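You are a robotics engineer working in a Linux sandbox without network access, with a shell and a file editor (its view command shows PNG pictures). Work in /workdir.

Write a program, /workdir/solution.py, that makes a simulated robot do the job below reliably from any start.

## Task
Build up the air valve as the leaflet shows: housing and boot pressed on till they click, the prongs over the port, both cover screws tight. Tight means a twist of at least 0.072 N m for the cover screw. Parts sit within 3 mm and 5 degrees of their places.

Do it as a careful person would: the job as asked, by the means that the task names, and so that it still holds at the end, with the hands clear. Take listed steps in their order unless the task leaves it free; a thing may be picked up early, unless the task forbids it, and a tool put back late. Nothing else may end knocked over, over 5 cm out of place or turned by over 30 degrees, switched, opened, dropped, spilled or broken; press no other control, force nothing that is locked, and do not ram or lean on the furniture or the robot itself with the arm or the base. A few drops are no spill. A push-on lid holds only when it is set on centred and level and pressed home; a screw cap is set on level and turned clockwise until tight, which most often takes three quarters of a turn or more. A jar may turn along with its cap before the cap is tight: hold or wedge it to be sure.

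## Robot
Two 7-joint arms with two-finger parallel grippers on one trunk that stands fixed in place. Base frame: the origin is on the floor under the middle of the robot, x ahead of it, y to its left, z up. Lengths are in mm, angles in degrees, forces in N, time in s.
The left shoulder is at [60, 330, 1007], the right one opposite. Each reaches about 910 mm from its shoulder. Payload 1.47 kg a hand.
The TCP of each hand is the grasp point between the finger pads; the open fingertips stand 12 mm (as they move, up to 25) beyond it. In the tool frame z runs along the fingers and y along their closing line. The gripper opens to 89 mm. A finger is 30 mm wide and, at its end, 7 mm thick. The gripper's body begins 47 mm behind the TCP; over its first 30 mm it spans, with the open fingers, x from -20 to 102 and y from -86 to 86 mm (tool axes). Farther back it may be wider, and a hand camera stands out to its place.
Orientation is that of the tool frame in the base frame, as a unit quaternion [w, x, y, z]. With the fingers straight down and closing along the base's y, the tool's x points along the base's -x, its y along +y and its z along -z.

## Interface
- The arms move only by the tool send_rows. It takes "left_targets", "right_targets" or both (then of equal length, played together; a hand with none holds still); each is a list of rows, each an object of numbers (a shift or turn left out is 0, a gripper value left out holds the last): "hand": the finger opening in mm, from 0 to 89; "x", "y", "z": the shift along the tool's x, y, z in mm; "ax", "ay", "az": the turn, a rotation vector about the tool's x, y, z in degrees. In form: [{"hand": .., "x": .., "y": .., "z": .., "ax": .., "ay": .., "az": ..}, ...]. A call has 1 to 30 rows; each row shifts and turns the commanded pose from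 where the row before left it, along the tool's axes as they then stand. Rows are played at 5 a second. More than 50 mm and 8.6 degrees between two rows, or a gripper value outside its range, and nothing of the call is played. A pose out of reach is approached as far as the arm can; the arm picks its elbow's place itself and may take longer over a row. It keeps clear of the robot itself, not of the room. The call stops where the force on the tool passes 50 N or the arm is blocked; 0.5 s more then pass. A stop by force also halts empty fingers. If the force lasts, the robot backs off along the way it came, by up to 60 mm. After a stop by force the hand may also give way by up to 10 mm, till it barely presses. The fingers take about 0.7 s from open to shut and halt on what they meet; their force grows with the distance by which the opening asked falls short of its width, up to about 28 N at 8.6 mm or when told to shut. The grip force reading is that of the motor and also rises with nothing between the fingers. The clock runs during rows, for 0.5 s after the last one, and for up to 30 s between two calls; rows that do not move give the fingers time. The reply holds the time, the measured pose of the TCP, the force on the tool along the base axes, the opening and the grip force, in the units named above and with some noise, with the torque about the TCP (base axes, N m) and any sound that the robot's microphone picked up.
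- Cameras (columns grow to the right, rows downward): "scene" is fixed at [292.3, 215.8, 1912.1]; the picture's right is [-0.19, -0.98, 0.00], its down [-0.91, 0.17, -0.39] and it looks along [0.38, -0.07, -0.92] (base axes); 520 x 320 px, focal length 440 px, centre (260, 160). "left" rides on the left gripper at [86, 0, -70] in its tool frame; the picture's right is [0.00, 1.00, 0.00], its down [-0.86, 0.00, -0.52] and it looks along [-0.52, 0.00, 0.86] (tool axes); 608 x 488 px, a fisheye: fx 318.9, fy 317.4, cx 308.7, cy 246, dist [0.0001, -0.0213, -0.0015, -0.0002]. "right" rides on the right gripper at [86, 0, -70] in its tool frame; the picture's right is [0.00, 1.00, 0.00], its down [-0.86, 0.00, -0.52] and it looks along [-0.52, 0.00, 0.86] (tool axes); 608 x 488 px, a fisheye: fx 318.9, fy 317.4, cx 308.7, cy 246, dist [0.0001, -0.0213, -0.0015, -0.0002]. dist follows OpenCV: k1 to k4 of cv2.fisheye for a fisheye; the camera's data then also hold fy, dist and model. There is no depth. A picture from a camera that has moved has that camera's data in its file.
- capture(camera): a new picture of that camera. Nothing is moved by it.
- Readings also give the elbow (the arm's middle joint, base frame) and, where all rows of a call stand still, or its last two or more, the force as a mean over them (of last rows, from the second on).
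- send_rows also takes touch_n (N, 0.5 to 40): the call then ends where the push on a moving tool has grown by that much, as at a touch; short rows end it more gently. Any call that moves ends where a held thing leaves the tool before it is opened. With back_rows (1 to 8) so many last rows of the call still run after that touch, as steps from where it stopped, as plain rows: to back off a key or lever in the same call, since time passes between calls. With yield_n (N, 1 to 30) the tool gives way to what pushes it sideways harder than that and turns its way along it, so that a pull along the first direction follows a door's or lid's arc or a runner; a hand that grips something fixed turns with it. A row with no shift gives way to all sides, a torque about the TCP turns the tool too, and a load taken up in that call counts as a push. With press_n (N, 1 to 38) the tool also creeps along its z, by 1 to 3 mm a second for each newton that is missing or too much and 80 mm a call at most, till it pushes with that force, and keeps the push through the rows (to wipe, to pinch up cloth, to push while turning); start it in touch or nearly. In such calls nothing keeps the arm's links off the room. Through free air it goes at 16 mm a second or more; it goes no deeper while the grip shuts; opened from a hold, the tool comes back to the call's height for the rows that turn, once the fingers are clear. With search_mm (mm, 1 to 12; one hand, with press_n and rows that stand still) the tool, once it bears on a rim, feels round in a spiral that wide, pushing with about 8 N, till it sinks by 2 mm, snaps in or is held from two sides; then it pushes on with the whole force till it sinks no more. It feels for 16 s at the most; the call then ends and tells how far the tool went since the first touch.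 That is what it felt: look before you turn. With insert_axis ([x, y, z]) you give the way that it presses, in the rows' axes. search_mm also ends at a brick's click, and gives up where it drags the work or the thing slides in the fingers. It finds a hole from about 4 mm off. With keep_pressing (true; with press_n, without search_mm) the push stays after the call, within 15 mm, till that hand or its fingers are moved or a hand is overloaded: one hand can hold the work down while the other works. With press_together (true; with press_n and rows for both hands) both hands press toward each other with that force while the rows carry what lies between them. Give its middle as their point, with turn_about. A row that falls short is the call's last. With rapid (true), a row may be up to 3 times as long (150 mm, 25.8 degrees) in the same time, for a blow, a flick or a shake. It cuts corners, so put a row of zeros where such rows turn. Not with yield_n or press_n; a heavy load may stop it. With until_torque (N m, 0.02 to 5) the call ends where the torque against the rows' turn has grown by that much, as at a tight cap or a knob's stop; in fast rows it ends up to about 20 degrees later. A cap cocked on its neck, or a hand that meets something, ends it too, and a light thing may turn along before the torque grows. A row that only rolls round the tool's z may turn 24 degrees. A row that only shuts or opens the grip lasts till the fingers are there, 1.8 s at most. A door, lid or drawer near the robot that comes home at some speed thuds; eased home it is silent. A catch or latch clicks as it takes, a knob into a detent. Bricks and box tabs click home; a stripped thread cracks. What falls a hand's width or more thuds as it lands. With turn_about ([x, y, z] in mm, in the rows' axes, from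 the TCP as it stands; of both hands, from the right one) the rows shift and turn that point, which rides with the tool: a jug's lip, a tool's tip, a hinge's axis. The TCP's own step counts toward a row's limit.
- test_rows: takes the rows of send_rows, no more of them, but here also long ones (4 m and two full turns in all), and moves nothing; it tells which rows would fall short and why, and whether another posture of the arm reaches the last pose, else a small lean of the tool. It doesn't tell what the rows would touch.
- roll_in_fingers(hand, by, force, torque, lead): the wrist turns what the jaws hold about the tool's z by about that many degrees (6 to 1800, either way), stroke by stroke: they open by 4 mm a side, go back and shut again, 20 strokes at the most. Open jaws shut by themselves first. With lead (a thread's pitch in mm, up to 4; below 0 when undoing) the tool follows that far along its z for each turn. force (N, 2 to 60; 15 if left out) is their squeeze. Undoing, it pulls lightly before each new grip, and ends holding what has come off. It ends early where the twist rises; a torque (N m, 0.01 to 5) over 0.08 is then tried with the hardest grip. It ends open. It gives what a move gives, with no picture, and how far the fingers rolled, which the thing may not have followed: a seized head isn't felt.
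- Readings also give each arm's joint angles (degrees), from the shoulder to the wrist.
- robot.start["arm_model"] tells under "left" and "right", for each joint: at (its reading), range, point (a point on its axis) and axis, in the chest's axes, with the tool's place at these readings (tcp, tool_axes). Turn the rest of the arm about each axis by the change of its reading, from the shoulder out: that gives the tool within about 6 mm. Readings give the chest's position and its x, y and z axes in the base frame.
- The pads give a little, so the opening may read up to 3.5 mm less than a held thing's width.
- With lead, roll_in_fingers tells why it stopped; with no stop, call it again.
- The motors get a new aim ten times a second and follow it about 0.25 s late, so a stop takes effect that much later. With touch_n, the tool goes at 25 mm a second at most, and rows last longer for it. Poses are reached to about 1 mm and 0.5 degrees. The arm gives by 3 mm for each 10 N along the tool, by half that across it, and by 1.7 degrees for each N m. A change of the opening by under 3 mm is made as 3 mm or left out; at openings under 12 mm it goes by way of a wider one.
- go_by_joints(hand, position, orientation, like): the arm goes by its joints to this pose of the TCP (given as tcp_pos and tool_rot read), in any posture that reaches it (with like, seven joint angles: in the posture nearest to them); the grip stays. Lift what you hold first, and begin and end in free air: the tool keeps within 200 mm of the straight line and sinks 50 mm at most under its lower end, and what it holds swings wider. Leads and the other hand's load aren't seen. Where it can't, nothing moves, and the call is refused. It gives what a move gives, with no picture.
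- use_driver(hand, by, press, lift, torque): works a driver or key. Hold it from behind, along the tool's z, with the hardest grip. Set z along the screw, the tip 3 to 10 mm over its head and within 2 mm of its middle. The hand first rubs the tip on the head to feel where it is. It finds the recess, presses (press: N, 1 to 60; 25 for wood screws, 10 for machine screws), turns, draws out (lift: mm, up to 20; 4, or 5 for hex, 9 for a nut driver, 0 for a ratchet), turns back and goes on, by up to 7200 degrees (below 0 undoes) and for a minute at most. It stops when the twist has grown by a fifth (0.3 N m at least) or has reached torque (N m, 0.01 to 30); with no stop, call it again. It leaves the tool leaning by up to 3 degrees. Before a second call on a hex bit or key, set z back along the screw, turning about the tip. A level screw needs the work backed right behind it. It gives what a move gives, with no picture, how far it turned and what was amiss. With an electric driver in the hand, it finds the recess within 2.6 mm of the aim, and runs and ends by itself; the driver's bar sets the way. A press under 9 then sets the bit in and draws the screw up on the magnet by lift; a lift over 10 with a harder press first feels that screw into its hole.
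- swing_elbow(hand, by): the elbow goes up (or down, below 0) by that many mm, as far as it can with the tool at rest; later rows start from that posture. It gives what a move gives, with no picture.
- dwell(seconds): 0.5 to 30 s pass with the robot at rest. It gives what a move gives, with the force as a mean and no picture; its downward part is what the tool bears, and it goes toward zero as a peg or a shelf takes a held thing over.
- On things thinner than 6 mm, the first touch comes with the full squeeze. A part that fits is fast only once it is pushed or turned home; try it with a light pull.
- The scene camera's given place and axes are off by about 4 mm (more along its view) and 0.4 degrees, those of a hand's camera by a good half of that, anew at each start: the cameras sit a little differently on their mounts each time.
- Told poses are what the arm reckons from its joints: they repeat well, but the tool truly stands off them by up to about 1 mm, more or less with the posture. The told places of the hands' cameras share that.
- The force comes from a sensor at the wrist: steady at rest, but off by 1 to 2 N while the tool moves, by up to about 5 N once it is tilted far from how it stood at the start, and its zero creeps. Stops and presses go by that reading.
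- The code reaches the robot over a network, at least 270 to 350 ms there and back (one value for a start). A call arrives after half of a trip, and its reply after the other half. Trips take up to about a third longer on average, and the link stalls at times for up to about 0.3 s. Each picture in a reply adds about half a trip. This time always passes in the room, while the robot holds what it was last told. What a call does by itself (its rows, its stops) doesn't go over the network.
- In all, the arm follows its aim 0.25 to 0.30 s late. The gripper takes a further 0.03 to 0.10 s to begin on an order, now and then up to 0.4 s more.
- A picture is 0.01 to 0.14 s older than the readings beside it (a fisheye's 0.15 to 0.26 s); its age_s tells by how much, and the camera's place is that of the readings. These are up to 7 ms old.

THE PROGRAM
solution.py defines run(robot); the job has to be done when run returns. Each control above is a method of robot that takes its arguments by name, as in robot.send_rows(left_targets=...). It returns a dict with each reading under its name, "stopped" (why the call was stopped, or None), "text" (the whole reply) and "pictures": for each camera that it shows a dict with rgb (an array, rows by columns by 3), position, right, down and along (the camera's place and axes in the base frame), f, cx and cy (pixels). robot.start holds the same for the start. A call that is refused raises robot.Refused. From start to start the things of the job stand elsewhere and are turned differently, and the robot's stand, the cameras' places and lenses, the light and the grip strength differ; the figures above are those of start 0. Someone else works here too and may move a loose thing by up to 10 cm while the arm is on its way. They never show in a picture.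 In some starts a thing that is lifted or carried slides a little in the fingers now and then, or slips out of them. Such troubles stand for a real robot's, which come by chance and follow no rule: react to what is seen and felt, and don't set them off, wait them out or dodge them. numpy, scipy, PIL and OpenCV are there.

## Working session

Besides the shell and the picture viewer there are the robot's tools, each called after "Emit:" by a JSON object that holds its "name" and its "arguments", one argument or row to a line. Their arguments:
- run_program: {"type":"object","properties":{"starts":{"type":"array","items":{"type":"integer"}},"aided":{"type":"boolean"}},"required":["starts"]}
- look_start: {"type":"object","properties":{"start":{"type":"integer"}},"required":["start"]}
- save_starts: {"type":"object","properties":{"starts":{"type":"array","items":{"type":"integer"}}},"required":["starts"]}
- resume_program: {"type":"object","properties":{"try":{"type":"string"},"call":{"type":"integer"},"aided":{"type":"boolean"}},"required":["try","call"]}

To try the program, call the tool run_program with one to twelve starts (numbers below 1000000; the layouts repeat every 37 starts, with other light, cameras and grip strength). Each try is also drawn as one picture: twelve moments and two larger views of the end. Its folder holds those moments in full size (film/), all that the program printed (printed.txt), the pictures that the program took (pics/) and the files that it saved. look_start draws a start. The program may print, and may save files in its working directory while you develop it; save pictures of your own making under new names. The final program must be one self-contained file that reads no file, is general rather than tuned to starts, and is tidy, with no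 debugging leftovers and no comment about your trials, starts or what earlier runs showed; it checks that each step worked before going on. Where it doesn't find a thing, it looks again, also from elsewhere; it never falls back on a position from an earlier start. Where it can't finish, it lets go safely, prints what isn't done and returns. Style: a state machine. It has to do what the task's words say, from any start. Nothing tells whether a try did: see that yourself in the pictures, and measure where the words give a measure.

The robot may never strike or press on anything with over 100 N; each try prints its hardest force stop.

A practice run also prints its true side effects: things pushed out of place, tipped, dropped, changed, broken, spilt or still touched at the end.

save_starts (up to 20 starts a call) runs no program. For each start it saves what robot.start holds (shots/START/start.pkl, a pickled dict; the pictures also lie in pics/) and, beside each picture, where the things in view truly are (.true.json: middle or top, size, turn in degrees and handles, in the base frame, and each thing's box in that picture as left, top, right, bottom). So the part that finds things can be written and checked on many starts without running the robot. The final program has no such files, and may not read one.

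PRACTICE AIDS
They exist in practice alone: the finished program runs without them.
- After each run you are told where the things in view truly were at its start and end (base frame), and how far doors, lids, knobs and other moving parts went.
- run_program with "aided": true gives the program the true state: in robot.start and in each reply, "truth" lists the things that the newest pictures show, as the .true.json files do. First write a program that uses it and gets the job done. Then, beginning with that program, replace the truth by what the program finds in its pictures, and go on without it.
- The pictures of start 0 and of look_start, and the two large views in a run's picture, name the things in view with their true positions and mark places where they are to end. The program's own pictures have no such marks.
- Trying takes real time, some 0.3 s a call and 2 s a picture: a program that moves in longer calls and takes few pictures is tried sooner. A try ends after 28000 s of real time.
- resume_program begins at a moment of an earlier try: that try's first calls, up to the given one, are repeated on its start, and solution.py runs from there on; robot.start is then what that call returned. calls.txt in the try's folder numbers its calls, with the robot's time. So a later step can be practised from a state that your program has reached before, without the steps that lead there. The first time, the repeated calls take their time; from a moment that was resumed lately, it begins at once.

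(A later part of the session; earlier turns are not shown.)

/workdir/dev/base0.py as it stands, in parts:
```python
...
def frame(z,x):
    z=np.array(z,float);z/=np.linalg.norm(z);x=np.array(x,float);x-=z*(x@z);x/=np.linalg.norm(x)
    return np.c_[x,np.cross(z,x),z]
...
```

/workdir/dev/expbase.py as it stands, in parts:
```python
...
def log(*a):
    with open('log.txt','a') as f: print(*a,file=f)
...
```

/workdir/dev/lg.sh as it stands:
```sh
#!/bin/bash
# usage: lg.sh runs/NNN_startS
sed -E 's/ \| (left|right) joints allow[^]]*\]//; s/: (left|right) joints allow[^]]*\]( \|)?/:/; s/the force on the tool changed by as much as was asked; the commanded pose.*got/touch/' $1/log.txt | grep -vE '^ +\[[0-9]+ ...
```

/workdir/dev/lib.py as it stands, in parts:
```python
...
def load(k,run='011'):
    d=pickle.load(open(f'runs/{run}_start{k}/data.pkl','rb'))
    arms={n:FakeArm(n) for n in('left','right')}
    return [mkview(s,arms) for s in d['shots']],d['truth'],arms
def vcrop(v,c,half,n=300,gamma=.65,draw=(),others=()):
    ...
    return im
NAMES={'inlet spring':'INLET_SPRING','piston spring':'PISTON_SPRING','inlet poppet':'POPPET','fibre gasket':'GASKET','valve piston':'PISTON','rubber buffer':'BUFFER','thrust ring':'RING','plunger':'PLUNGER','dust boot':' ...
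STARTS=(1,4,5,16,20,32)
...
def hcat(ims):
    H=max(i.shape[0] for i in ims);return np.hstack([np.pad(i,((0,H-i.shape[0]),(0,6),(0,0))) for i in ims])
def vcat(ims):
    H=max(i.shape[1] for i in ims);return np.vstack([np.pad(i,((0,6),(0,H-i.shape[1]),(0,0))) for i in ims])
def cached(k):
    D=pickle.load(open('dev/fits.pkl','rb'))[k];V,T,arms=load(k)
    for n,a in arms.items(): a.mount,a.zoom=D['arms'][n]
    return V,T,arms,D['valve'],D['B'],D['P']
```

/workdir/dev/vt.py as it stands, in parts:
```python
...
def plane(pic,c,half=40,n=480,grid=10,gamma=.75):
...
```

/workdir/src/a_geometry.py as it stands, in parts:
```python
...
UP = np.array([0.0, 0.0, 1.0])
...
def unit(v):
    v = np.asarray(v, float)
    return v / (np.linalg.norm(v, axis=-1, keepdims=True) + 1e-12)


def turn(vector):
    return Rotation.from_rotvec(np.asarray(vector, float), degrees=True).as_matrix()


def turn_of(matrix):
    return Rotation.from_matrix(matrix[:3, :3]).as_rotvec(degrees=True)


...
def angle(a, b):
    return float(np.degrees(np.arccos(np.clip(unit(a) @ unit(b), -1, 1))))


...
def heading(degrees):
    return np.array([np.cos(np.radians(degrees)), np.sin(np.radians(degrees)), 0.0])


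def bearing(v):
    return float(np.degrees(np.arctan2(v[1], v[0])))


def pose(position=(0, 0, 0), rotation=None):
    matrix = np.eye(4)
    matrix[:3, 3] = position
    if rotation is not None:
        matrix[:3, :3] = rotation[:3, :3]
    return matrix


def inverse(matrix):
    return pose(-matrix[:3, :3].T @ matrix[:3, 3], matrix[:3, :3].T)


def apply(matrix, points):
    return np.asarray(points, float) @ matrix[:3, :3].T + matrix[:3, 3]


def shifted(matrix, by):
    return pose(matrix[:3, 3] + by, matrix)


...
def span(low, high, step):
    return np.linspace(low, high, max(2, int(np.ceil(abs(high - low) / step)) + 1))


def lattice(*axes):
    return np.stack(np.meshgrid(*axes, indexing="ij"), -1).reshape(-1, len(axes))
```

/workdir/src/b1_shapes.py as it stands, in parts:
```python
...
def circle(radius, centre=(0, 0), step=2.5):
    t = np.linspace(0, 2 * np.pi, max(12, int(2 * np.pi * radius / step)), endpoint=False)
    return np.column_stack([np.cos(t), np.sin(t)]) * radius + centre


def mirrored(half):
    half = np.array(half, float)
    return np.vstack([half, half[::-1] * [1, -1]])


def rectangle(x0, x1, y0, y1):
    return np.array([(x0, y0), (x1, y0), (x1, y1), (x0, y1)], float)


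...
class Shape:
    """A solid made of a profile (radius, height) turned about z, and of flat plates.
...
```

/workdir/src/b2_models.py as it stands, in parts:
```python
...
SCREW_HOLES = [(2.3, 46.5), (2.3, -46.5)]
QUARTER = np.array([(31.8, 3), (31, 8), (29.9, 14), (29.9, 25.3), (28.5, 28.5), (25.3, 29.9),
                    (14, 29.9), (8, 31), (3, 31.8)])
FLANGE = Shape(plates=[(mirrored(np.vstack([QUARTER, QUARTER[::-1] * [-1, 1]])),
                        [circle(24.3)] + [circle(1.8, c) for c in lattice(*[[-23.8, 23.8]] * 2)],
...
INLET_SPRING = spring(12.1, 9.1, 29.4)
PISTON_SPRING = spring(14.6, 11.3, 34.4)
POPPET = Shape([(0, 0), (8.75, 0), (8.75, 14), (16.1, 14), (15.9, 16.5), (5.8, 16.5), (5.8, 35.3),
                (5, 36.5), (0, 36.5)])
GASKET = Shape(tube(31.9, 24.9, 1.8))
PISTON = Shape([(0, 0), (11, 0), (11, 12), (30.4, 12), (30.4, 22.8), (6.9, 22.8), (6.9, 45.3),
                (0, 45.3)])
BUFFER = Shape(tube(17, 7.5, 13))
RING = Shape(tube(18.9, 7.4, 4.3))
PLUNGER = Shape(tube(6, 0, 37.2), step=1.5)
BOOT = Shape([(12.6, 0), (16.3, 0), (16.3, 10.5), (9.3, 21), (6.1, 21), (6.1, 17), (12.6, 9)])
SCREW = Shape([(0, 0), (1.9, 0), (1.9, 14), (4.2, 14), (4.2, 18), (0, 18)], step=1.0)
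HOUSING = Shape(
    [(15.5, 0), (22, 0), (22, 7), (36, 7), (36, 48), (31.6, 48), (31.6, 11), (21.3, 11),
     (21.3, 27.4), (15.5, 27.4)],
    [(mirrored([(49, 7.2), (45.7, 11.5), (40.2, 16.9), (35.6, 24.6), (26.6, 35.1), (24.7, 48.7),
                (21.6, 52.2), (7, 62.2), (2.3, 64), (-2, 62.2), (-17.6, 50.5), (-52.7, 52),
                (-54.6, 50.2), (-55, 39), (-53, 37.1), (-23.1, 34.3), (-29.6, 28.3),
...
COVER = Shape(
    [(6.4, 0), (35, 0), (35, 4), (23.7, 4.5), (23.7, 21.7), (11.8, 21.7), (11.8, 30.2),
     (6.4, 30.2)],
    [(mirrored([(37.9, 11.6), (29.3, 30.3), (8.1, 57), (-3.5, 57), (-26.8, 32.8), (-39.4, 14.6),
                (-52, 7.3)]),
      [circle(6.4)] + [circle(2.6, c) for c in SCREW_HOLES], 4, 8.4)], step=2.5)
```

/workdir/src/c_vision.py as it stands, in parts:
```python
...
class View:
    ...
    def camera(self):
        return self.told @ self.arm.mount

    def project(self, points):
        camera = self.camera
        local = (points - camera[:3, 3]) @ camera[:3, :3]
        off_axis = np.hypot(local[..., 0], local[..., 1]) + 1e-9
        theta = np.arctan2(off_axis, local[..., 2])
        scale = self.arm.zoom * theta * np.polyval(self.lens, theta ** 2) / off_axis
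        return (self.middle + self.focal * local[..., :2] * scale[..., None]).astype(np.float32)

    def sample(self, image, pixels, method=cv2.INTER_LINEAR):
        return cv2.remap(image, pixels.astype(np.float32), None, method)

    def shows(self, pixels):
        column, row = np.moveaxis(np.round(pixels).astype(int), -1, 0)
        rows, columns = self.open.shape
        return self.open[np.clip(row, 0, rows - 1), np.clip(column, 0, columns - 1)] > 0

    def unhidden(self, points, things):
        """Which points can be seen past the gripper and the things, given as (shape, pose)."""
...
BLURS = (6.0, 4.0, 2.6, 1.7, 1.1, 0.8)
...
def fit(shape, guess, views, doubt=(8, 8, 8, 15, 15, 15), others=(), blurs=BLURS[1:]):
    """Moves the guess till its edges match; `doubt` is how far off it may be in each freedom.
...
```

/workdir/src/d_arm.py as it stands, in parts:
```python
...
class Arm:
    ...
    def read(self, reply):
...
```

```bash
cd /workdir; ls runs/012_start35 runs/013_start35 | head -30; for r in 012_start35 013_start35 012_start12; do f=$(ls runs/$r/*.py 2>/dev/null | head -1); [ -n "$f" ] && sed -n '/^def run/,$p' $f; done; bash dev/lg.sh runs/012_start35 200 | grep -v truth | head -40; bash dev/lg.sh runs/013_start35 200 | grep -v truth | head -40; python3 -c "import numpy,cv2,scipy,sys;print(numpy.__version__,cv2.__version__,scipy.__version__,sys.version)"
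```

```text
runs/012_start35:
calls.txt
data.pkl
film
film.png
log.txt
pics
printed.txt
solution.py
state_begin.txt
state_gasketf.txt
state_housing_set.txt
state_poppeti.txt
state_springi.txt

runs/013_start35:
calls.txt
data.pkl
film
film.png
log.txt
pics
printed.txt
solution.py
state_bufferr.txt
state_housing.txt
state_pistonv.txt
state_ringt.txt
state_springp.txt
def run(robot):
    x=X(robot)
    try:
        x.begin();x.mark('begin')
        x.simple('inlet spring',24.5,20,42,-37,28,28)
        x.simple('inlet poppet',12,24,10,-21,25,22)
        x.simple('fibre gasket',64,-2,0,0,12,72,out=[1,0,0])
        A=x.housing()
        x.press(A,x.valve[:3,3]+UP*49.4,76,np.array([1.,0,0]),[8,15,22,30]);x.inspect(A,'piston housing',50);x.aside(A);x.mark('housing')
        x.simple('piston spring',29.7,23,5,-5+3,32,33)
        x.simple('valve piston',14,33,5,15,35,24)
    finally: x.save()
def run(robot):
    x=X(robot,STATE);A=x.L
    try:
        x.press(A,x.valve[:3,3]+UP*49.4,76,np.array([1.,0,0]),[12,16,20,24]);x.inspect(A,'piston housing',50);x.aside(A);x.mark('housing')
        x.simple('piston spring',29.7,23,5,-5+3,32,33)
        x.simple('valve piston',14,33,5,10,40,24)
        x.simple('rubber buffer',33,3,0,30,35,40,gap=29)
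        x.simple('thrust ring',38,-1,0,45,25,44,out=[1,0,0])
    finally: x.save()
def run(robot):
    x=X(robot)
    try:
        x.begin();x.mark('begin')
        x.simple('inlet spring',24.5,20,42,-37,28,28)
        x.simple('inlet poppet',12,24,10,-21,25,22)
        x.simple('fibre gasket',64,-2,0,0,12,72,out=[1,0,0])
        A=x.housing()
        x.press(A,x.valve[:3,3]+UP*49.4,76,np.array([1.,0,0]),[8,15,22,30]);x.inspect(A,'piston housing',50);x.aside(A);x.mark('housing')
        x.simple('piston spring',29.7,23,5,-5+3,32,33)
        x.simple('valve piston',14,33,5,15,35,24)
    finally: x.save()
valve [ 5.08  0.6  97.41] 0.6573626968990216 [(array([-2.72,  1.94,  2.4 ]), array([0.12, 0.06, 0.16]), np.float64(1.001481517400504)), (array([-0.66, -0.54,  2.96]), array([-0.13,  0.17,  0.03]), np.
MARK begin call 41 t 80.3
picked hit False err [ 0.02 -0.16  0.95] gap 24.8 24.8 df [ 0.   0.  -0.4] in hand shift [ 0.52  0.02 -0.13] [ 0.24 -0.11  0.21] 0.63
      [64] send_rows: stopped in row 10 (left hand): touch
lowered hit True start err [ 0.29 -0.04 -0.4 ] foot [  0.52   0.02 -25.41] df [ 0.  -0.2 -0.3]
MARK springi call 78 t 139.9
picked hit False err [-0.14 -0.17 -0.02] gap 12.0 12.0 df [-0.1  0.3 -0.3] in hand shift [0.56 0.11 0.65] [0.69 2.5  0.13] 0.55
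lowered hit False start err [ 0.11 -0.15 -0.37] foot [  0.57  -0.2  -24.23] df [ 0.4 -0.3  0. ]
MARK poppeti call 118 t 201.8
picked hit False err [-0.04  0.35 -0.28] gap 63.9 63.9 df [0.1 0.3 0. ] in hand shift [-1.33  0.49  1.6 ] [-0.3  -0.45 -0.03] 0.53
      [146] send_rows: stopped in row 8 (left hand): touch
lowered hit True start err [-0.57 -0.06 -0.11] foot [0.97 0.67 1.41] df [0.1 0.  0.5]
MARK gasketf call 160 t 263.8
picked hit False err [-0.17  0.23  0.88] gap 13.6 13.6 df [-0.2  0.  -1.8] in hand shift [-0.35 -0.01  0.58] [-0.54  0.11  0.35] 0.56
      [182] send_rows: stopped in row 16 (left hand): touch
lowered hit True start err [ 0.05 -0.18  0.31] foot [ 0.16  0.02 -4.45] df [0.  0.3 0.3]
MARK housing_set call 194 t 315.3
      [197] send_rows: stopped in row 7 (left hand): touch
press touch True 1.609671847195841
  press 8 dz -0.5 [-2.   0.9  8.3]
  press 15 dz 0.1 [-1.8  2.  16.1]
      [200] send_rows: heard: snap
  press 22 dz -4.5 [-2.8  2.7 20.8]
  press 30 dz -3.9 [-5.7  5.3 30.4]
      [197] send_rows: stopped in row 7 (left hand): touch
press touch True 1.8096718471958866
  press 12 dz 0.0 [-1.8  1.  12. ]
  press 16 dz -0.4 [-2.3  2.3 15.3]
      [200] send_rows: heard: snap
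  press 20 dz -5.2 [-1.3  0.8 14.2]
  press 24 dz -3.9 [-5.1  3.1 24.1]
      [202] send_rows: stopped in row 2 (left hand): the held thing left the tool; the commanded pose is now the measured one
      [203] send_rows: stopped in row 3 (left hand): touch
  retouch 0.7096718471958638
MARK housing call 213 t 351.2
picked hit False err [-0.17 -0.13  0.36] gap 29.9 29.9 df [-0.1  0.  -0.5] in hand shift [-1.82  0.35  2.85] [ 0.19  0.46 -0.03] 0.6
      [235] send_rows: stopped in row 18 (left hand): touch
lowered hit True start err [0.02 0.04 0.2 ] foot [-0.2  -0.19 -0.8 ] df [ 0.1 -0.2  1. ]
MARK springp call 249 t 406.0
picked hit False err [ 0.29 -0.06 -0.19] gap 14.0 14.0 df [ 0.  -0.2 -0.9] in hand shift [-1.37  0.27  2.33] [ 0.6  -1.99  0.21] 0.67
      [273] send_rows: stopped in row 20 (left hand): touch
lowered hit True start err [-0.35  0.35 -0.28] foot [-0.12  0.31 14.89] df [0.2 0.1 1.4]
MARK pistonv call 287 t 464.5
picked hit False err [-0.25  0.04 -0.01] gap 32.0 32.0 df [ 0.3  0.2 -0.2] in hand shift [-3.48  0.6   4.05] [ 0.33 -1.95  0.18] 0.79
      [312] send_rows: stopped in row 14 (right hand): touch
lowered hit True start err [-0.59  0.1   0.3 ] foot [ 0.86 -0.07 40.1 ] df [-0.2  0.   0.8]
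MARK bufferr call 326 t 524.1
picked hit False err [ 0.27  0.06 -0.02] gap 38.0 38.0 df [ 0.2  0.4 -0.9] in hand shift [-1.48  0.17  2.48] [-0.22 -0.81 -0.01] 0.66
      [353] send_rows: stopped in row 11 (right hand): touch
lowered hit True start err [0.45 0.04 0.19] foot [ 0.21  0.47 53.51] df [0.7 0.2 0.6]
MARK ringt call 367 t 586.4
2.3.5 4.12.0 1.16.1 3.13.15 (main, Aug  5 2026, 12:25:43) [GCC 15.3.0]
```

```bash
cd /workdir; cat > /tmp/a.py <<'E'
import json,numpy as np,collections
names=collections.Counter()
for s in range(37):
    d={}
    for c in ['scene','left','right']:
        for t in json.load(open(f'shots/{s}/pics/000_{c}.true.json'))['things']: d[(t['name'],tuple(t['centre']))]=t
    g=[t for t in d.values() if t['name']=='fibre gasket'][0];b=np.array(g['centre'][:2])+[55,-315]
    for t in d.values(): names[t['name']]+=1
    o=f'{s} '
    for t in d.values():
        r=np.array(t['centre'][:2])-b
        if t['name']=='valve leaflet': o+=f"leaf{r} y{t['yaw']} foot{r[0]-96.5-210*abs(np.sin(np.radians(t['yaw']+90))):.0f} "
        if 'corners' in t: o+=f"{t['name']}{r} {(np.array(t['corners'])[:,:2]-b).min(0)} {(np.array(t['corners'])[:,:2]-b).max(0)} top{t['top_z']} "
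        if t['name']=='cover screw' and t['tilt']==0 and s<4: o+=str(t['foot_top_z'])
    print(o)
print(names)
E
python3 /tmp/a.py
```

```text
0 
1 
2 
3 
4 
5 
6 
7 
8 
9 
10 
11 
12 
13 
14 
15 
16 
17 
18 
19 
20 
21 
22 
23 
24 
25 
26 
27 
28 
29 
30 
31 
32 
33 
34 
35 
36 
Counter({'inlet spring': 37, 'inlet poppet': 37, 'fibre gasket': 37, 'piston spring': 37, 'valve piston': 37, 'rubber buffer': 37, 'thrust ring': 37, 'top cover': 37, 'plunger': 37, 'piston housing': 37, 'dust boot': 37, 'mounted air valve': 33, 'valve board': 27, 'cross screwdriver': 27, 'cover screw': 24})
```

```bash
cd /workdir; cat > /tmp/a.py <<'E'
import json,numpy as np,collections,pickle,glob
for f in sorted(glob.glob('runs/*/data.pkl')):
    T=pickle.load(open(f,'rb'))['truth']
    if isinstance(T,dict): T=[t for l in T.values() for t in l]
    B=[t for t in T if t['name']=='valve board']
    if not B or f[5:8] not in('011','012'): continue
    b=np.array(B[0]['centre'][:2]);o=f+' '
    for t in T:
        r=np.array(t['centre'][:2])-b
        if t['name']=='valve leaflet': o+=f"leaf{r} y{t['yaw']} foot{r[0]-96.5-210*abs(np.sin(np.radians(t['yaw']+90))):.0f} "
        if 'corners' in t: o+=f"{t['name']}{r} {(np.array(t['corners'])[:,:2]-b).min(0)} {(np.array(t['corners'])[:,:2]-b).max(0)} top{t['top_z']} "
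        if t['name']=='cover screw' and t['tilt']==0: o+=str(t['foot_top_z'])+str(r)
    print(o)
E
python3 /tmp/a.py; python3 - <<'E'
import cv2,numpy as np
ims=[cv2.resize(cv2.imread(f'/workdir/shots/{s}/pics/000_scene.png')[:300,60:500],None,fx=.7,fy=.7,interpolation=cv2.INTER_AREA) for s in range(36)]
cv2.imwrite('/workdir/v/a.png',np.vstack([np.hstack(ims[i:i+6]) for i in range(0,36,6)]))
E
```

```text
runs/011_start1/data.pkl leaf[296.  71.] y-92.0 foot192 blue shorts[ 200. -504.] [  79. -625.] [ 335. -386.] top863.0 
runs/011_start16/data.pkl leaf[301.  19.] y-86.0 foot190 blue shorts[ 201. -504.] [  80. -625.] [ 335. -386.] top863.0 
runs/011_start20/data.pkl leaf[303.  33.] y-98.0 foot177 blue shorts[ 201. -504.] [  80. -625.] [ 335. -386.] top863.0 
runs/011_start32/data.pkl leaf[279. -41.] y-79.0 foot142 blue shorts[ 201. -504.] [  80. -625.] [ 335. -386.] top863.0 
runs/011_start4/data.pkl leaf[293. -49.] y-95.0 foot178 blue shorts[ 201. -504.] [  80. -625.] [ 335. -386.] top863.0 
runs/011_start5/data.pkl leaf[299. -55.] y-89.0 foot199 blue shorts[ 201. -504.] [  80. -625.] [ 335. -386.] top863.0 
runs/012_start12/data.pkl leaf[294.  99.] y-89.0 foot194 
runs/012_start33/data.pkl 
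runs/012_start35/data.pkl leaf[289.  -3.] y-88.0 foot185 
```

View /workdir/v/a.png

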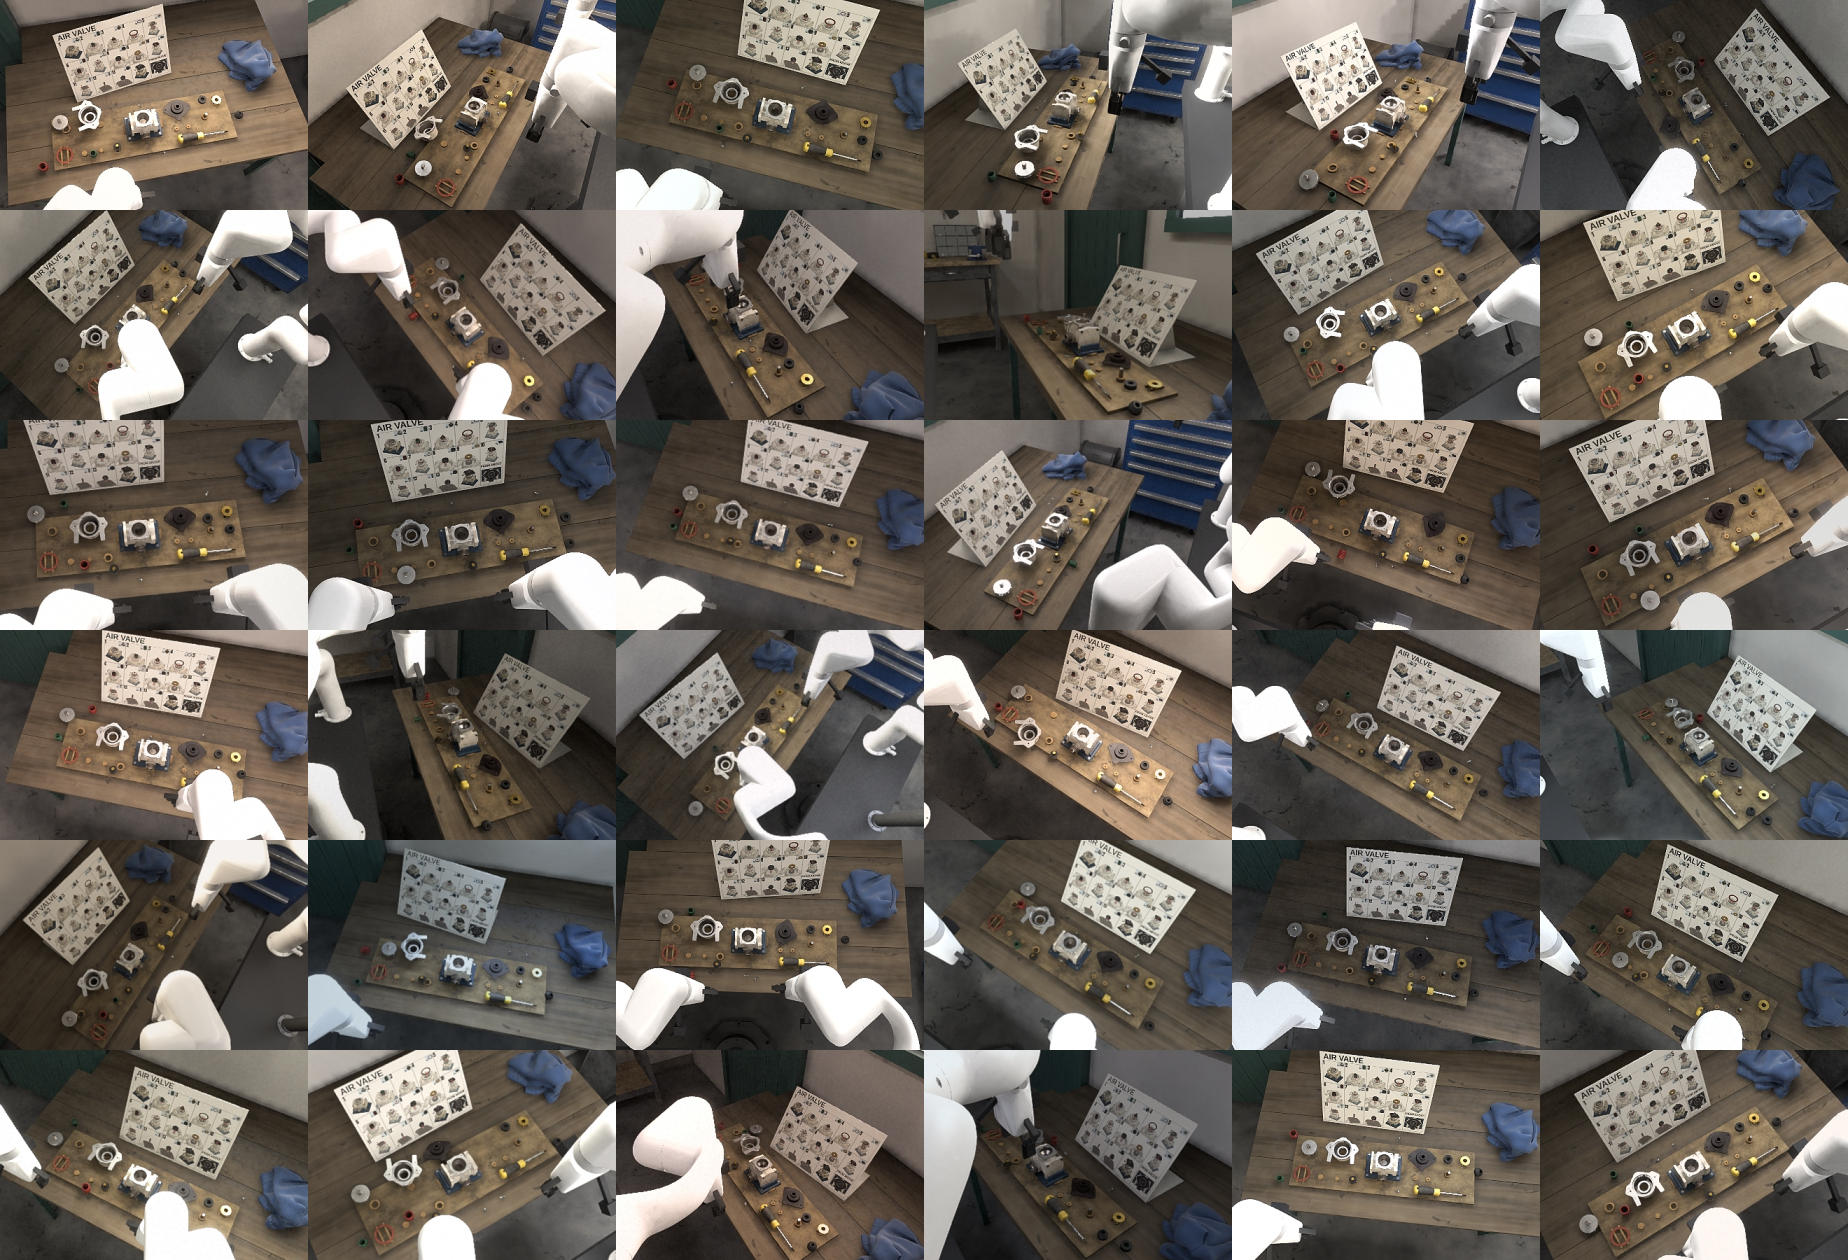

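```bash
cd /workdir; cat >> src/b2_models.py <<'E'

DRIVER = Shape([(0, 0), (2.5, 0), (2.5, 100), (12, 100), (13.5, 125), (16.5, 165), (16.5, 192),
                (11, 202), (0, 202)], step=3.0)

# The board with its holders (x, y, radius, bore), and the valve body in the frame of its flange.
HOLDERS = [(50, 300, 17.5, 11.5), (-61, 240, 11, 0), (-62, 174, 9, 0), (-62, 112, 15.5, 9.3),
           (45, 165, 14.5, 0), (-27.5, -130, 10, 2.5), (-27.5, -178, 10, 2.5),
           (0, -252, 12.5, 6.4), (62, -252, 7, 0)]
RAILS = [(-91, -18, 326.5), (-91, -18, 303), (40, 84, -308), (40, 84, -328)]
BOARD = Shape(plates=[(rectangle(-105, 105, -360, 360), [], -12, 0)]
              + [(circle(r, (x, y)), [circle(bore, (x, y))] * (bore > 0), 0, 12)
                 for x, y, r, bore in HOLDERS]
              + [(rectangle(x0, x1, y - 2.7, y + 2.7), [], 0, 8) for x0, x1, y in RAILS], step=2.5)
BODY = Shape([(0, -50), (29, -50), (29, -1), (22, -1), (22, -14.5), (12.5, -22.5), (12.5, -41.5),
              (0, -41.5)],
             [(FLANGE_OUTLINE, [circle(22.6)], -6, 0),
              (rectangle(-36, 36, -52, 48), [circle(26)], -80, -2.5),
              (rectangle(-66, -30, -18, 18), [], -66, -30),
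              (rectangle(-51, 51, -70, 70), [], -97.5, -78),
              (rectangle(-60, 59, -18, 18), [], -97.5, -86),
              (rectangle(-18, 18, -78, 78), [], -97.5, -86)], step=2.5)
TABLE_TOP, BOARD_TOP, RAIL_TOP = 740.0, 752.0, 760.0
FLANGE_ON_BOARD = pose([5, 0, 97.5])
E
python3 - <<'E'
import re
p='/workdir/src/b2_models.py';s=open(p).read()
old=s[s.index('FLANGE = Shape'):s.index('INLET_SPRING')]
s=s.replace(old,'''FLANGE_OUTLINE = mirrored(np.vstack([QUARTER, QUARTER[::-1] * [-1, 1]]))
FLANGE = Shape(plates=[(FLANGE_OUTLINE, [circle(24.3)]
                        + [circle(1.8, c) for c in lattice(*[[-23.8, 23.8]] * 2)], 0, 0)])
''')
open(p,'w').write(s)
E
cat > /tmp/a.py <<'E'
import time;t0=time.time()
exec(open('/workdir/dev/lib.py').read());print(time.time()-t0,len(BOARD.skin),len(BODY.skin))
V,T,arms,valve,B,P=cached(16)
bd=pose(B)
S=[v for v in V if v.name=='survey'];Bv=[v for v in V if v.name=='body']
ims=[vcrop(v,valve[:3,3]-UP*45,110,450,draw=[(BODY,valve)]) for v in (S[0],S[3],S[4],Bv[0],Bv[2],Bv[3],Bv[7])]
D=pose(B+[-75,-327,2.5],turn([-86,0,0]))
ims.append(vcrop(S[5],B+[-75,-225,10],110,450,draw=[(DRIVER,D)]))
cv2.imwrite('v/a.png',vcat([hcat(ims[:4]),hcat(ims[4:])]))
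E
python3 /tmp/a.py
```

```text
1.7913615703582764 56664 15943
```

View /workdir/v/a.png

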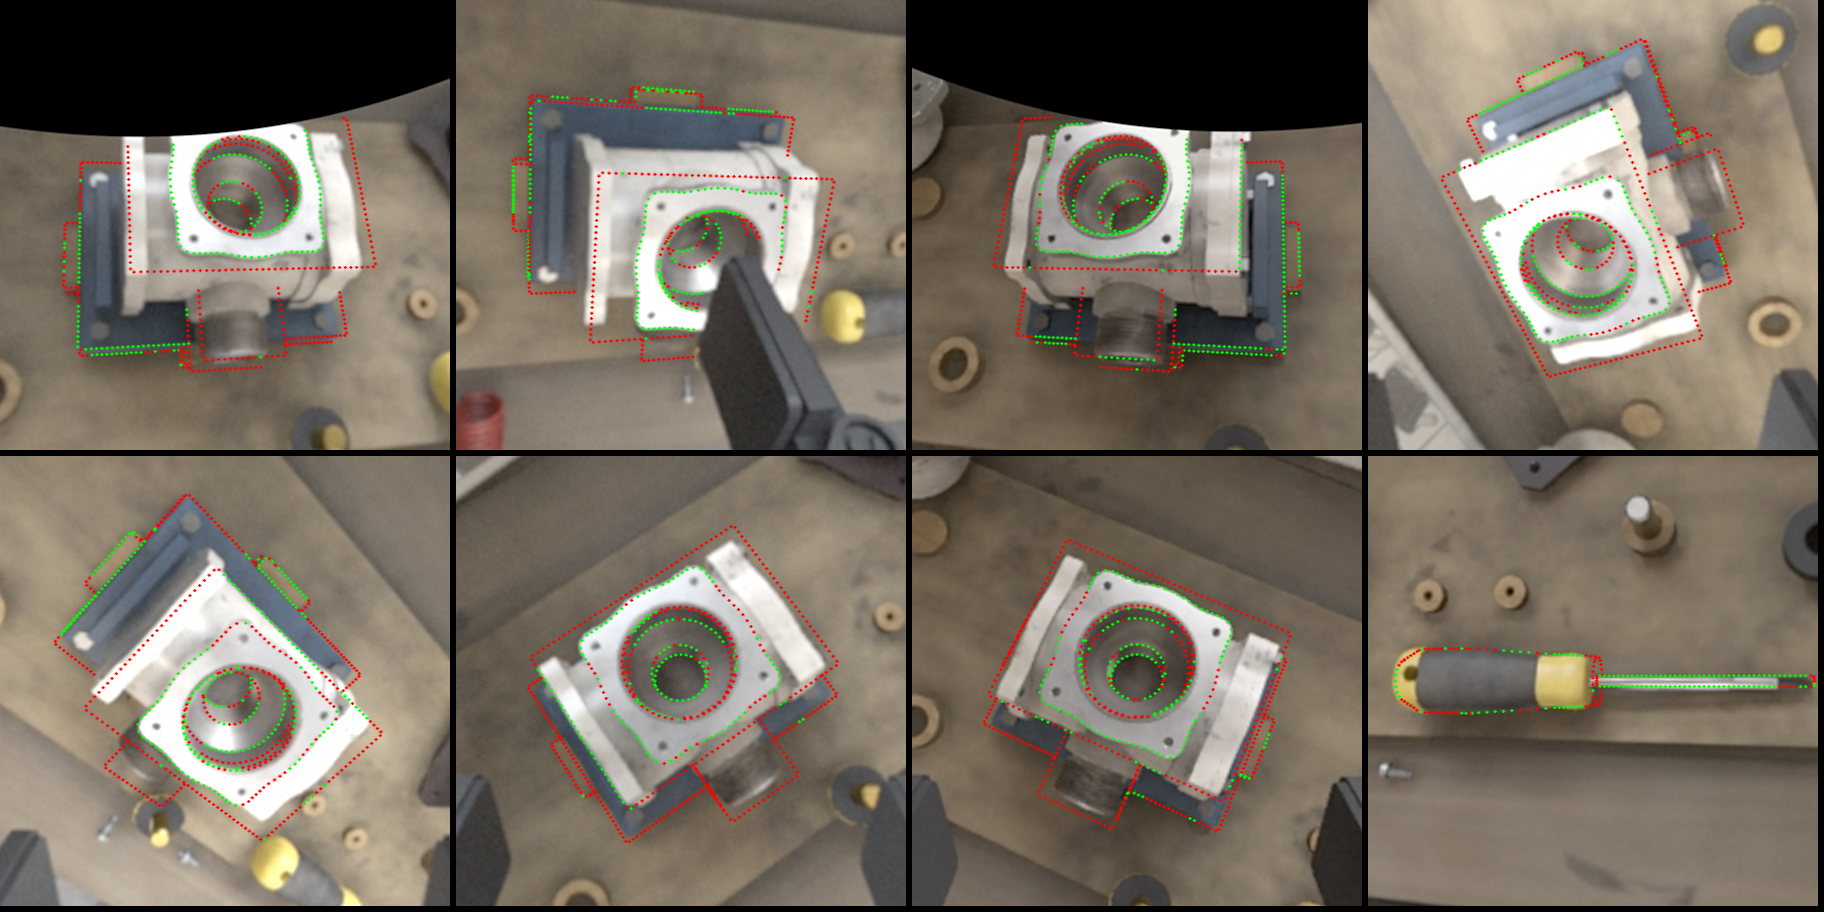

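```bash
cd /workdir; python3 - <<'E'
p='/workdir/src/b2_models.py';s=open(p).read()
s=s.replace('''              (rectangle(-51, 51, -70, 70), [], -97.5, -78),
''','''              (rectangle(-38, 38, -62, 60), [], -97.5, -65),
              (rectangle(-51, 51, -70, 70), [], -97.5, -80),
''').replace("(0, 0), (2.5, 0), (2.5, 100), (12, 100), (13.5, 125), (16.5, 165), (16.5, 192),\n                (11, 202), (0, 202)","(0, 0), (2.5, 0), (2.5, 103), (12.5, 103), (13, 125), (16, 165), (16, 194),\n                (12, 203), (0, 203)")
open(p,'w').write(s)
E
cat > src/b3_parts.py <<'E'

# --------------------------------------------------------------------------------------- parts


@dataclass(frozen=True)
class Site:
    """A place where the pads can close on a part, in the part's frame."""
    width: float
    low: float                  # the height that the lowest corner of the pads comes down to
    leans: tuple = (0, 5, 10, 16, 23, 32, 45)       # of the fingers to the part's axis
    offset: tuple = (0, 0)      # for a wall: where it is; the pads then close along this line
    ask: float = 0.0            # the opening asked for; soft parts are not squeezed fully


@dataclass(eq=False)
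class Part:
    """A thing on the bench: how it looks, how it is held, and how it goes into the valve."""
    name: str
    shape: Shape
    colours: tuple
    tilts: tuple                # those at which it may be found
    sharpness: float = 0.55     # how well its outline shows when it is where the fit says
    solidity: float = 0.8       # the share of its silhouette that has its colours
    sites: tuple = ()
    rests: tuple = (0,)         # the tilts at which it can be put down
    reversible: bool = False
    seat: tuple = (0, 0, 0)     # its foot in the finished valve, in the flange's frame
    leeway: float = 2.0         # how far above its seat it may be let go
    lead_in: float = 25.0       # how far above its seat it begins to meet things
    place: np.ndarray = None    # where it was last seen
    fitted: bool = False
    ruled_out: list = field(default_factory=list)


def screw(hole):
    return Part("cover screw", SCREW, ("steel",), (0, 25, 80.7, 180), 0.36, 0.55,
                (Site(8.4, 12.3, (0, 10, 20, 35, 50, 65, 80.7)),), rests=(80.7,),
                seat=(*hole, 47), leeway=2.0, lead_in=13)


def parts_in_order():
    """The parts in the order of the leaflet."""
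    wall = (0, 6, 12, -6, -12)
    return [
        Part("inlet spring", INLET_SPRING, ("green",), (0, 25, 90), 0.42, 0.8,
             (Site(24.6, 20, (42, 50)),), (0, 90), True, (0, 0, -41.5), 18.0, 46),
        Part("inlet poppet", POPPET, ("rubber", "brass"), (0, 30, 75, 115), 0.55, 0.8,
             (Site(12, 24, (10, 0, 20, 30)),), seat=(0, 0, -25.5), leeway=4.0, lead_in=30),
        Part("fibre gasket", GASKET, ("red",), (0, 12), 0.55, 0.7,
             (Site(63.9, -2, (0, 5, 10, 16, 23)),), (0,), True, (0, 0, 0.3), 3.0, 8),
        Part("piston housing", HOUSING, ("steel",), (0, 12, 24), 0.5, 0.65,
             (Site(13.6, 42.4, wall, (-34, 0)), Site(21.8, 42.4, wall, (38.1, 0))),
             seat=(0, 0, -4.5), leeway=2.2, lead_in=24),
        Part("piston spring", PISTON_SPRING, ("red",), (0, 25, 90), 0.42, 0.8,
             (Site(29.9, 23, (5, 0, 10, 16)),), (0, 90), True, (0, 0, -7.5), 11.0, 62),
        Part("valve piston", PISTON, ("steel",), (0, 30), 0.6, 0.75,
             (Site(14, 33, (5, 0, 10, 16, 23, 32)),), seat=(0, 0, 15.5), leeway=4.5, lead_in=40),
        Part("rubber buffer", BUFFER, ("rubber",), (0, 25, 90), 0.65, 0.8,
             (Site(33, 3, ask=29),), (0,), True, (0, 0, 39.5), 9.0, 27),
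        Part("thrust ring", RING, ("brass",), (0, 15), 0.6, 0.8,
             (Site(38, -1.5, (0, 5, 10, 16, 23)),), (0,), True, (0, 0, 53.5), 3.5, 13),
        Part("top cover", COVER, ("brown",), (0, 13), 0.47, 0.8,
             (Site(51.3, 10.5, (0, 5, 10, 16, 23)),), seat=(0, 0, 46.5), leeway=2.0, lead_in=20),
        *map(screw, SCREW_HOLES),
        Part("plunger", PLUNGER, ("steel",), (0, 90), 0.35, 0.35,
             (Site(11.5, 24),), (0, 90), True, (0, 0, 61.3), 5.0, 21),
        Part("dust boot", BOOT, ("rubber",), (0, 30, 90, 125, 180), 0.55, 0.8,
             (Site(31, 4, ask=28),), (0, 90, 125), seat=(0, 0, 68.4), leeway=4.5, lead_in=35)]


def screwdriver():
    return Part("screwdriver", DRIVER, ("brass", "rubber", "steel"), (86,), 0.35, 0.7)
E
cat > src/e_bench.py <<'E'

# ----------------------------------------------------------------------------------- the bench

BENCH = (-215, 175, -500, 500)      # where loose things are looked for, in the board's frame
LEAFLET_FOOT, LEAFLET_SLOPE = 175, 2.0


def disc(radius):
    return cv2.getStructuringElement(cv2.MORPH_ELLIPSE, (2 * radius + 1,) * 2)


class Relief:
    """A height map in cells of 1 mm: the table, the leaflet behind it, and things on it."""

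    def __init__(self, board, clouds):
        self.origin = np.round(board[:2, 3]) - [400, 700]
        self.z = np.full((800, 1400), TABLE_TOP, np.float32)
        for cloud in clouds:
            np.maximum.at(self.z, self.cells(cloud), cloud[:, 2].astype(np.float32))
        self.z = cv2.morphologyEx(self.z, cv2.MORPH_CLOSE, np.ones((3, 3), np.uint8))
        self.behind = np.arange(-400.0, 400.0, dtype=np.float32)[:, None] - LEAFLET_FOOT
        self.padded = {0: self.z}

    def cells(self, points):
        return tuple(np.clip(points[..., i] - self.origin[i] + 0.5, 0, size - 1).astype(int)
                     for i, size in enumerate(self.z.shape))

    def height(self, points, margin=0):
        """The greatest height within the margin of each point."""
        if margin not in self.padded:
            leaflet = TABLE_TOP + np.minimum(LEAFLET_SLOPE * (self.behind + 2 * margin), 270)
            self.padded[margin] = np.maximum(cv2.dilate(self.z, disc(margin)), leaflet)
        return self.padded[margin][self.cells(points)]

    def hides(self, points, eye):
        rays = points[:, None] + unit(eye - points)[:, None] * np.r_[2:30:2, 30:170:5][:, None]
        return (self.height(rays) > rays[..., 2] + 1.5).any(1)
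E
cat > src/f_search.py <<'E'

# ---------------------------------------------------------------------------- finding the parts

# Mean and spread of (log red/green, log blue/green, log brightness), relative to the table.
COLOURS = {"table": ((0, 0, 0), (0.025, 0.035, 0.5)),
           "board": ((0.03, -0.09, 0.25), (0.03, 0.06, 0.5)),
           "steel": ((-0.095, 0.135, 0.45), (0.035, 0.045, 0.5)),
           "rubber": ((-0.1, 0.15, -0.5), (0.035, 0.05, 0.4)),
           "brown": ((0.02, 0.14, -0.6), (0.06, 0.05, 0.4)),
           "brass": ((0.08, -0.49, 0.1), (0.06, 0.12, 0.6)),
           "red": ((0.55, 0.02, -0.2), (0.17, 0.08, 0.7)),
           "green": ((-0.42, -0.07, -0.4), (0.13, 0.08, 0.7)),
           "blue": ((-0.5, 0.5, -0.3), (0.15, 0.15, 0.7))}


def classify(view, board):
    """Gives the view, for every colour, the chance that each pixel has it."""
    red, green, blue = np.moveaxis(np.log(view.image + 2), 2, 0)
    features = np.dstack([red - green, blue - green, (red + green + blue) / 3])
    wood = lattice(span(*BENCH[:2], 9), span(*BENCH[2:], 9), [-6])
    on_board = (abs(wood[:, :2]) < [105, 360]).all(1)
    pixels = view.project(apply(board, wood))
    samples = view.sample(features, pixels[None])[0] - np.outer(on_board, COLOURS["board"][0])
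    shown = view.shows(pixels)
    features -= np.median(samples[shown] if shown.any() else samples, axis=0)
    likelihood = {}
    for name, (mean, spread) in COLOURS.items():
        distance = np.square((features - np.float32(mean)) / np.float32(spread)).sum(2)
        likelihood[name] = (1 + distance / 6) ** -4.5 / float(np.prod(spread))
    total = sum(likelihood.values())
    view.colours = {name: value / total for name, value in likelihood.items()}
    return view


def on_plane(view, image, xs, ys, z):
    """The image laid on a level plane, and how much each cell of that counts."""
    points = lattice(xs, ys, [z]).reshape(len(xs), len(ys), 3)
    pixels, sight = view.project(points), view.camera[:3, 3] - points
    weight = 1e4 * sight[..., 2] ** 2 / np.sum(sight ** 2, -1) ** 2
    return view.sample(image, pixels), (weight * view.shows(pixels)).astype(np.float32)


def mosaic(views, images, xs, ys, z):
    """The mean of the images on a level plane."""
    values, weights = np.array([on_plane(*pair, xs, ys, z) for pair in zip(views, images)]).swapaxes(0, 1)
    return (values * weights).sum(0) / (weights.sum(0) + 1e-3)


def find_board(views):
    """The rough pose of the board, from its colour and the blue plate in its middle."""
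    xs, ys = np.arange(300, 950, 4.0), np.arange(-650, 650, 4.0)
    wood, plate = (mosaic(views, [view.colours[name] for view in views], xs, ys, BOARD_TOP)
                   for name in ("board", "blue"))
    cells = lattice(np.arange(-200, 201, 4.0), np.arange(-420, 421, 4.0), [0])
    best = (-np.inf, None)
    for yaw in range(-24, 25, 2):
        x, y, _ = abs(cells @ turn(yaw * UP)).T.reshape(3, 101, 211)
        rim = np.maximum(x - 105, y - 360)
        outline = np.where(abs(rim) < 25, -np.clip(rim / 4, -1, 1), 0).astype(np.float32)
        middle = ((x < 52) & (y < 72)).astype(np.float32)
        score = (cv2.filter2D(wood, -1, outline - outline.mean(), borderType=cv2.BORDER_CONSTANT)
                 + cv2.filter2D(plate, -1, middle, borderType=cv2.BORDER_CONSTANT))
        i, j = np.unravel_index(score.argmax(), score.shape)
        if score[i, j] > best[0]:
            best = (score[i, j], pose([xs[i], ys[j], BOARD_TOP], turn(yaw * UP)))
    return best[1]


def cover_up(view, mask, cloud):
    """Clears the pixels of the mask that the cloud of points covers."""
    column, row = np.round(view.project(cloud)).astype(int).T
    inside = (column >= 0) & (column < mask.shape[1]) & (row >= 0) & (row < mask.shape[0])
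    covered = np.zeros(mask.shape, np.uint8)
    covered[row[inside], column[inside]] = 1
    scale = view.focal[0] / np.linalg.norm(cloud.mean(0) - view.camera[:3, 3])
    mask[cv2.dilate(covered, disc(int(np.ceil(1.6 * scale)))) > 0] = 0


def stances(shape, tilts, yaws=(0,)):
    """Poses of a shape with its centre over the origin and its lowest point at height 0."""
    found = []
    for tilt, yaw in itertools.product(tilts, yaws):
        for direction in range(0, 360, 360 if tilt % 180 == 0 else 15 if 60 < tilt < 100 else 30):
            rotation = turn(tilt * heading(direction)) @ turn(yaw * UP)
            x, y, _ = rotation @ shape.centre
            found.append(pose([-x, -y, -(shape.skin @ rotation[2]).min()], rotation))
    return found


@dataclass
class Sighting:
    place: np.ndarray
    fill: float                 # how much of the part's colour is in its silhouette; 1 is usual
    sharpness: float = 0.0      # how well its edges show; 1 is usual

    @property
    def score(self):
        return min(self.fill, 1.2) + min(self.sharpness, 1.2)


class Finder:
    """Looks for a part in some views, leaving out what is known to be something else."""

    def __init__(self, part, views, relief, clouds):
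        self.part, self.shape, self.views, self.relief = part, part.shape, views, relief
        self.evidence = []
        for view in views:
            evidence = sum(view.colours[name] for name in part.colours) - 0.5 * part.solidity
            for cloud in clouds:
                cover_up(view, evidence, cloud)
            self.evidence.append(evidence * view.open / np.float32(0.5 * part.solidity))

    def spots(self, xs, ys, count):
        """The places where most of the part's colour is gathered."""
        z = BOARD_TOP + min(self.shape.centre[2], 28) - 6
        share = mosaic(self.views, [np.maximum(e, 0) for e in self.evidence], xs, ys, z)
        size = self.shape.radius / (xs[1] - xs[0])
        share = cv2.GaussianBlur(share, (0, 0), 0.55 * size)
        peaks = np.argwhere((share == ndimage.maximum_filter(share, 3)) & (share > 0.04))
        peaks = sorted(peaks, key=lambda cell: -share[tuple(cell)])
        spots = [np.array([xs[i], ys[j], z]) for i, j in peaks]
        return [spot for spot in spots
                if all(np.linalg.norm((spot - other)[:2]) > 10 for other in self.part.ruled_out)
                ][:count]

    def best_views(self, point, count=4):
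        """The indices of the views that show this place best."""
        near = point + np.vstack([np.eye(3), -np.eye(3)]) * min(self.shape.radius, 30)
        worth = []
        for view in self.views:
            sight = view.camera[:3, 3] - point
            worth.append(view.unhidden(near + 8 * UP, [(self.relief, np.eye(4))]).mean() ** 2
                         * sight[2] ** 2 / (sight @ sight) ** 2)
        return [i for i in np.argsort(worth)[::-1][:count] if worth[i] > 0.08 * max(worth)]

    def match(self, spot, poses, reach):
        """Shifts each pose by up to `reach`, to where its silhouette holds most of the colour."""
        cell = max(0.7, self.shape.radius / 24)
        half, slide = int((1.6 * self.shape.radius + 12) / cell), int(reach / cell)
        steps = np.arange(-half - slide, half + slide + 1) * cell
        skin = self.shape.skin[::1 + len(self.shape.skin) // 5000]
        closing = np.ones((int(1.3 * self.shape.step / cell) + 2,) * 2, np.uint8)
        scores, usual = np.zeros((len(poses), 2 * slide + 1, 2 * slide + 1)), 1e-9
        for index in self.best_views(spot):
            view, eye = self.views[index], self.views[index].camera[:3, 3] - spot
            evidence, weight = on_plane(view, self.evidence[index], spot[0] + steps,
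                                        spot[1] + steps, spot[2])
            areas = []
            for score, place in zip(scores, poses):
                points = apply(place, skin) - spot
                shadow = eye[:2] + (points[:, :2] - eye[:2]) * eye[2] / (eye[2] - points[:, 2:])
                silhouette = np.zeros((2 * half + 1,) * 2, np.float32)
                silhouette[tuple(np.clip(shadow / cell + half + 0.5, 0, 2 * half).astype(int).T)] = 1
                silhouette = cv2.erode(cv2.dilate(silhouette, closing), closing,
                                       anchor=((len(closing) - 1) // 2,) * 2)
                score += cv2.matchTemplate(evidence * weight, silhouette, cv2.TM_CCORR)
                areas.append(silhouette.sum())
            usual += np.mean(areas) * weight[half + slide, half + slide]
        found = []
        for score, place in zip(scores, poses):
            i, j = np.unravel_index(score.argmax(), score.shape)
            shift = [(i - slide) * cell, (j - slide) * cell, 0]
            found.append(Sighting(shifted(place, shift), score[i, j] / usual))
        return sorted(found, key=lambda sighting: -sighting.fill)

    def refine(self, sighting, doubt=(4, 4, 3, 12, 12, 12)):
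        """Fits the edges, and sets the part level if it nearly is."""
        centre = apply(sighting.place, self.shape.centre)
        views = [self.views[i] for i in self.best_views(centre)]
        if not views:
            return Sighting(sighting.place, 0.0)
        others = [(self.relief, np.eye(4))]
        place, support = fit(self.shape, sighting.place, views, doubt, others, BLURS[2:])
        sharpness = support.sum() / (len(support) + 10) / self.part.sharpness
        return Sighting(place, sighting.fill, sharpness)

    def examine(self, spot, tries=3):
        """The best explanation of a spot as this part."""
        around = spot + lattice(*[span(-1, 1, 0.1) * self.shape.radius] * 2, [0])
        ground = self.relief.height(around)
        floors = [z for z in (TABLE_TOP, BOARD_TOP, RAIL_TOP) if (abs(ground - z) < 1.5).any()]

        def ranked(at, tilts, yaws, reach):
            return self.match(at, [shifted(stance, [at[0], at[1], z]) for z in floors or [BOARD_TOP]
                                   for stance in stances(self.shape, tilts, yaws)], reach)

        yaws, reach = [0], 6 + 0.45 * self.shape.radius
        if not self.shape.round:
            first = ranked(spot, [0], range(0, 360, 8), reach)[0].place
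            spot = np.append(apply(first, self.shape.centre)[:2], spot[2])
            yaws, reach = bearing(first[:3, 0]) + np.array([-6, 0, 6]), 12
        chosen = []
        for sighting in ranked(spot, self.part.tilts, yaws, reach):
            axis = sighting.place[:3, 2]
            if len(chosen) < tries and all(angle(axis, c.place[:3, 2]) > 11 for c in chosen):
                chosen.append(sighting)
        if chosen[0].fill < 0.15:
            return chosen[0]
        return max(map(self.refine, chosen), key=lambda s: s.fill + 2 * s.sharpness)
E
cat > dev/t_search.py <<'E'
exec(open('/workdir/dev/lib.py').read())
for k in STARTS:
    V,T,arms,valve,B,P=cached(k);W=[v for v in V if v.name=='wide'];t0=time.time()
    m=[(a.mount,a.zoom) for a in arms.values()]
    for a in arms.values(): a.mount,a.zoom=np.eye(4),1
    for v in W: classify(v,pose([620,30,752]))
    b=find_board(W);t1=time.time();b2,q=fit(BOARD,b,W,(8,8,.3,.05,.05,2),blurs=BLURS[2:])
    for a,mm in zip(arms.values(),m): a.mount,a.zoom=mm
    S=[v for v in V if v.name=='survey'];t2=time.time()
    b3,q3=fit(BOARD,valve@inverse(FLANGE_ON_BOARD),S,(3,3,.3,.02,.02,1),[(BODY,valve)],blurs=BLURS[3:])
    print(k,b[:3,3]-B,turn_of(b)[2].round(1),'|',b2[:3,3]-B,turn_of(b2)[2].round(2),q.mean().round(2),'|',b3[:3,3]-B,turn_of(b3)[2].round(2),q3.mean().round(2),'valve',valve[:3,3]-B,turn_of(valve),round(t1-t0,1),round(t2-t1,1),round(time.time()-t2,1))
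E
python3 dev/t_search.py
```

```text
1 [-1.  2.  0.] 0.0 | [-0.86  0.52 -1.27] 0.1 0.46 | [ 0.6  -0.17 -1.59] -0.07 0.54 valve [ 5.39 -0.61 97.15] [ 0.16  0.05 -0.09] 1.4 0.2 0.8
4 [3. 2. 0.] 0.0 | [2.63 2.13 0.08] 0.11 0.51 | [ 0.43  0.22 -1.11] -0.0 0.56 valve [ 5.03 -0.17 97.72] [ 0.05 -0.12 -0.03] 1.1 0.2 0.9
5 [1. 0. 0.] 0.0 | [ 0.46  0.38 -0.05] -0.03 0.42 | [ 0.09  0.62 -1.8 ] 0.04 0.48 valve [ 4.91  0.27 97.22] [-0.08 -0.13  0.  ] 1.1 0.2 0.9
16 [-1.  4.  0.] 0.0 | [-0.66  3.92 -0.2 ] -0.27 0.48 | [-0.03  0.47 -2.59] -0.0 0.51 valve [ 5.01  0.42 97.02] [ 0.07  0.05 -0.02] 1.2 0.2 0.8
20 [-1.  0.  0.] 0.0 | [-1.31  2.21 -0.07] 0.0 0.56 | [-0.12  0.5  -2.2 ] 0.04 0.54 valve [ 4.72  0.17 96.75] [-0.02  0.04  0.05] 1.2 0.2 0.8
32 [-91. 158.   0.] 0.0 | [-91.38 158.68   0.05] 0.08 0.28 | [ 0.59  0.35 -1.06] 0.1 0.49 valve [ 5.17  0.36 97.6 ] [-0.09  0.03  0.14] 1.1 0.2 0.9
```

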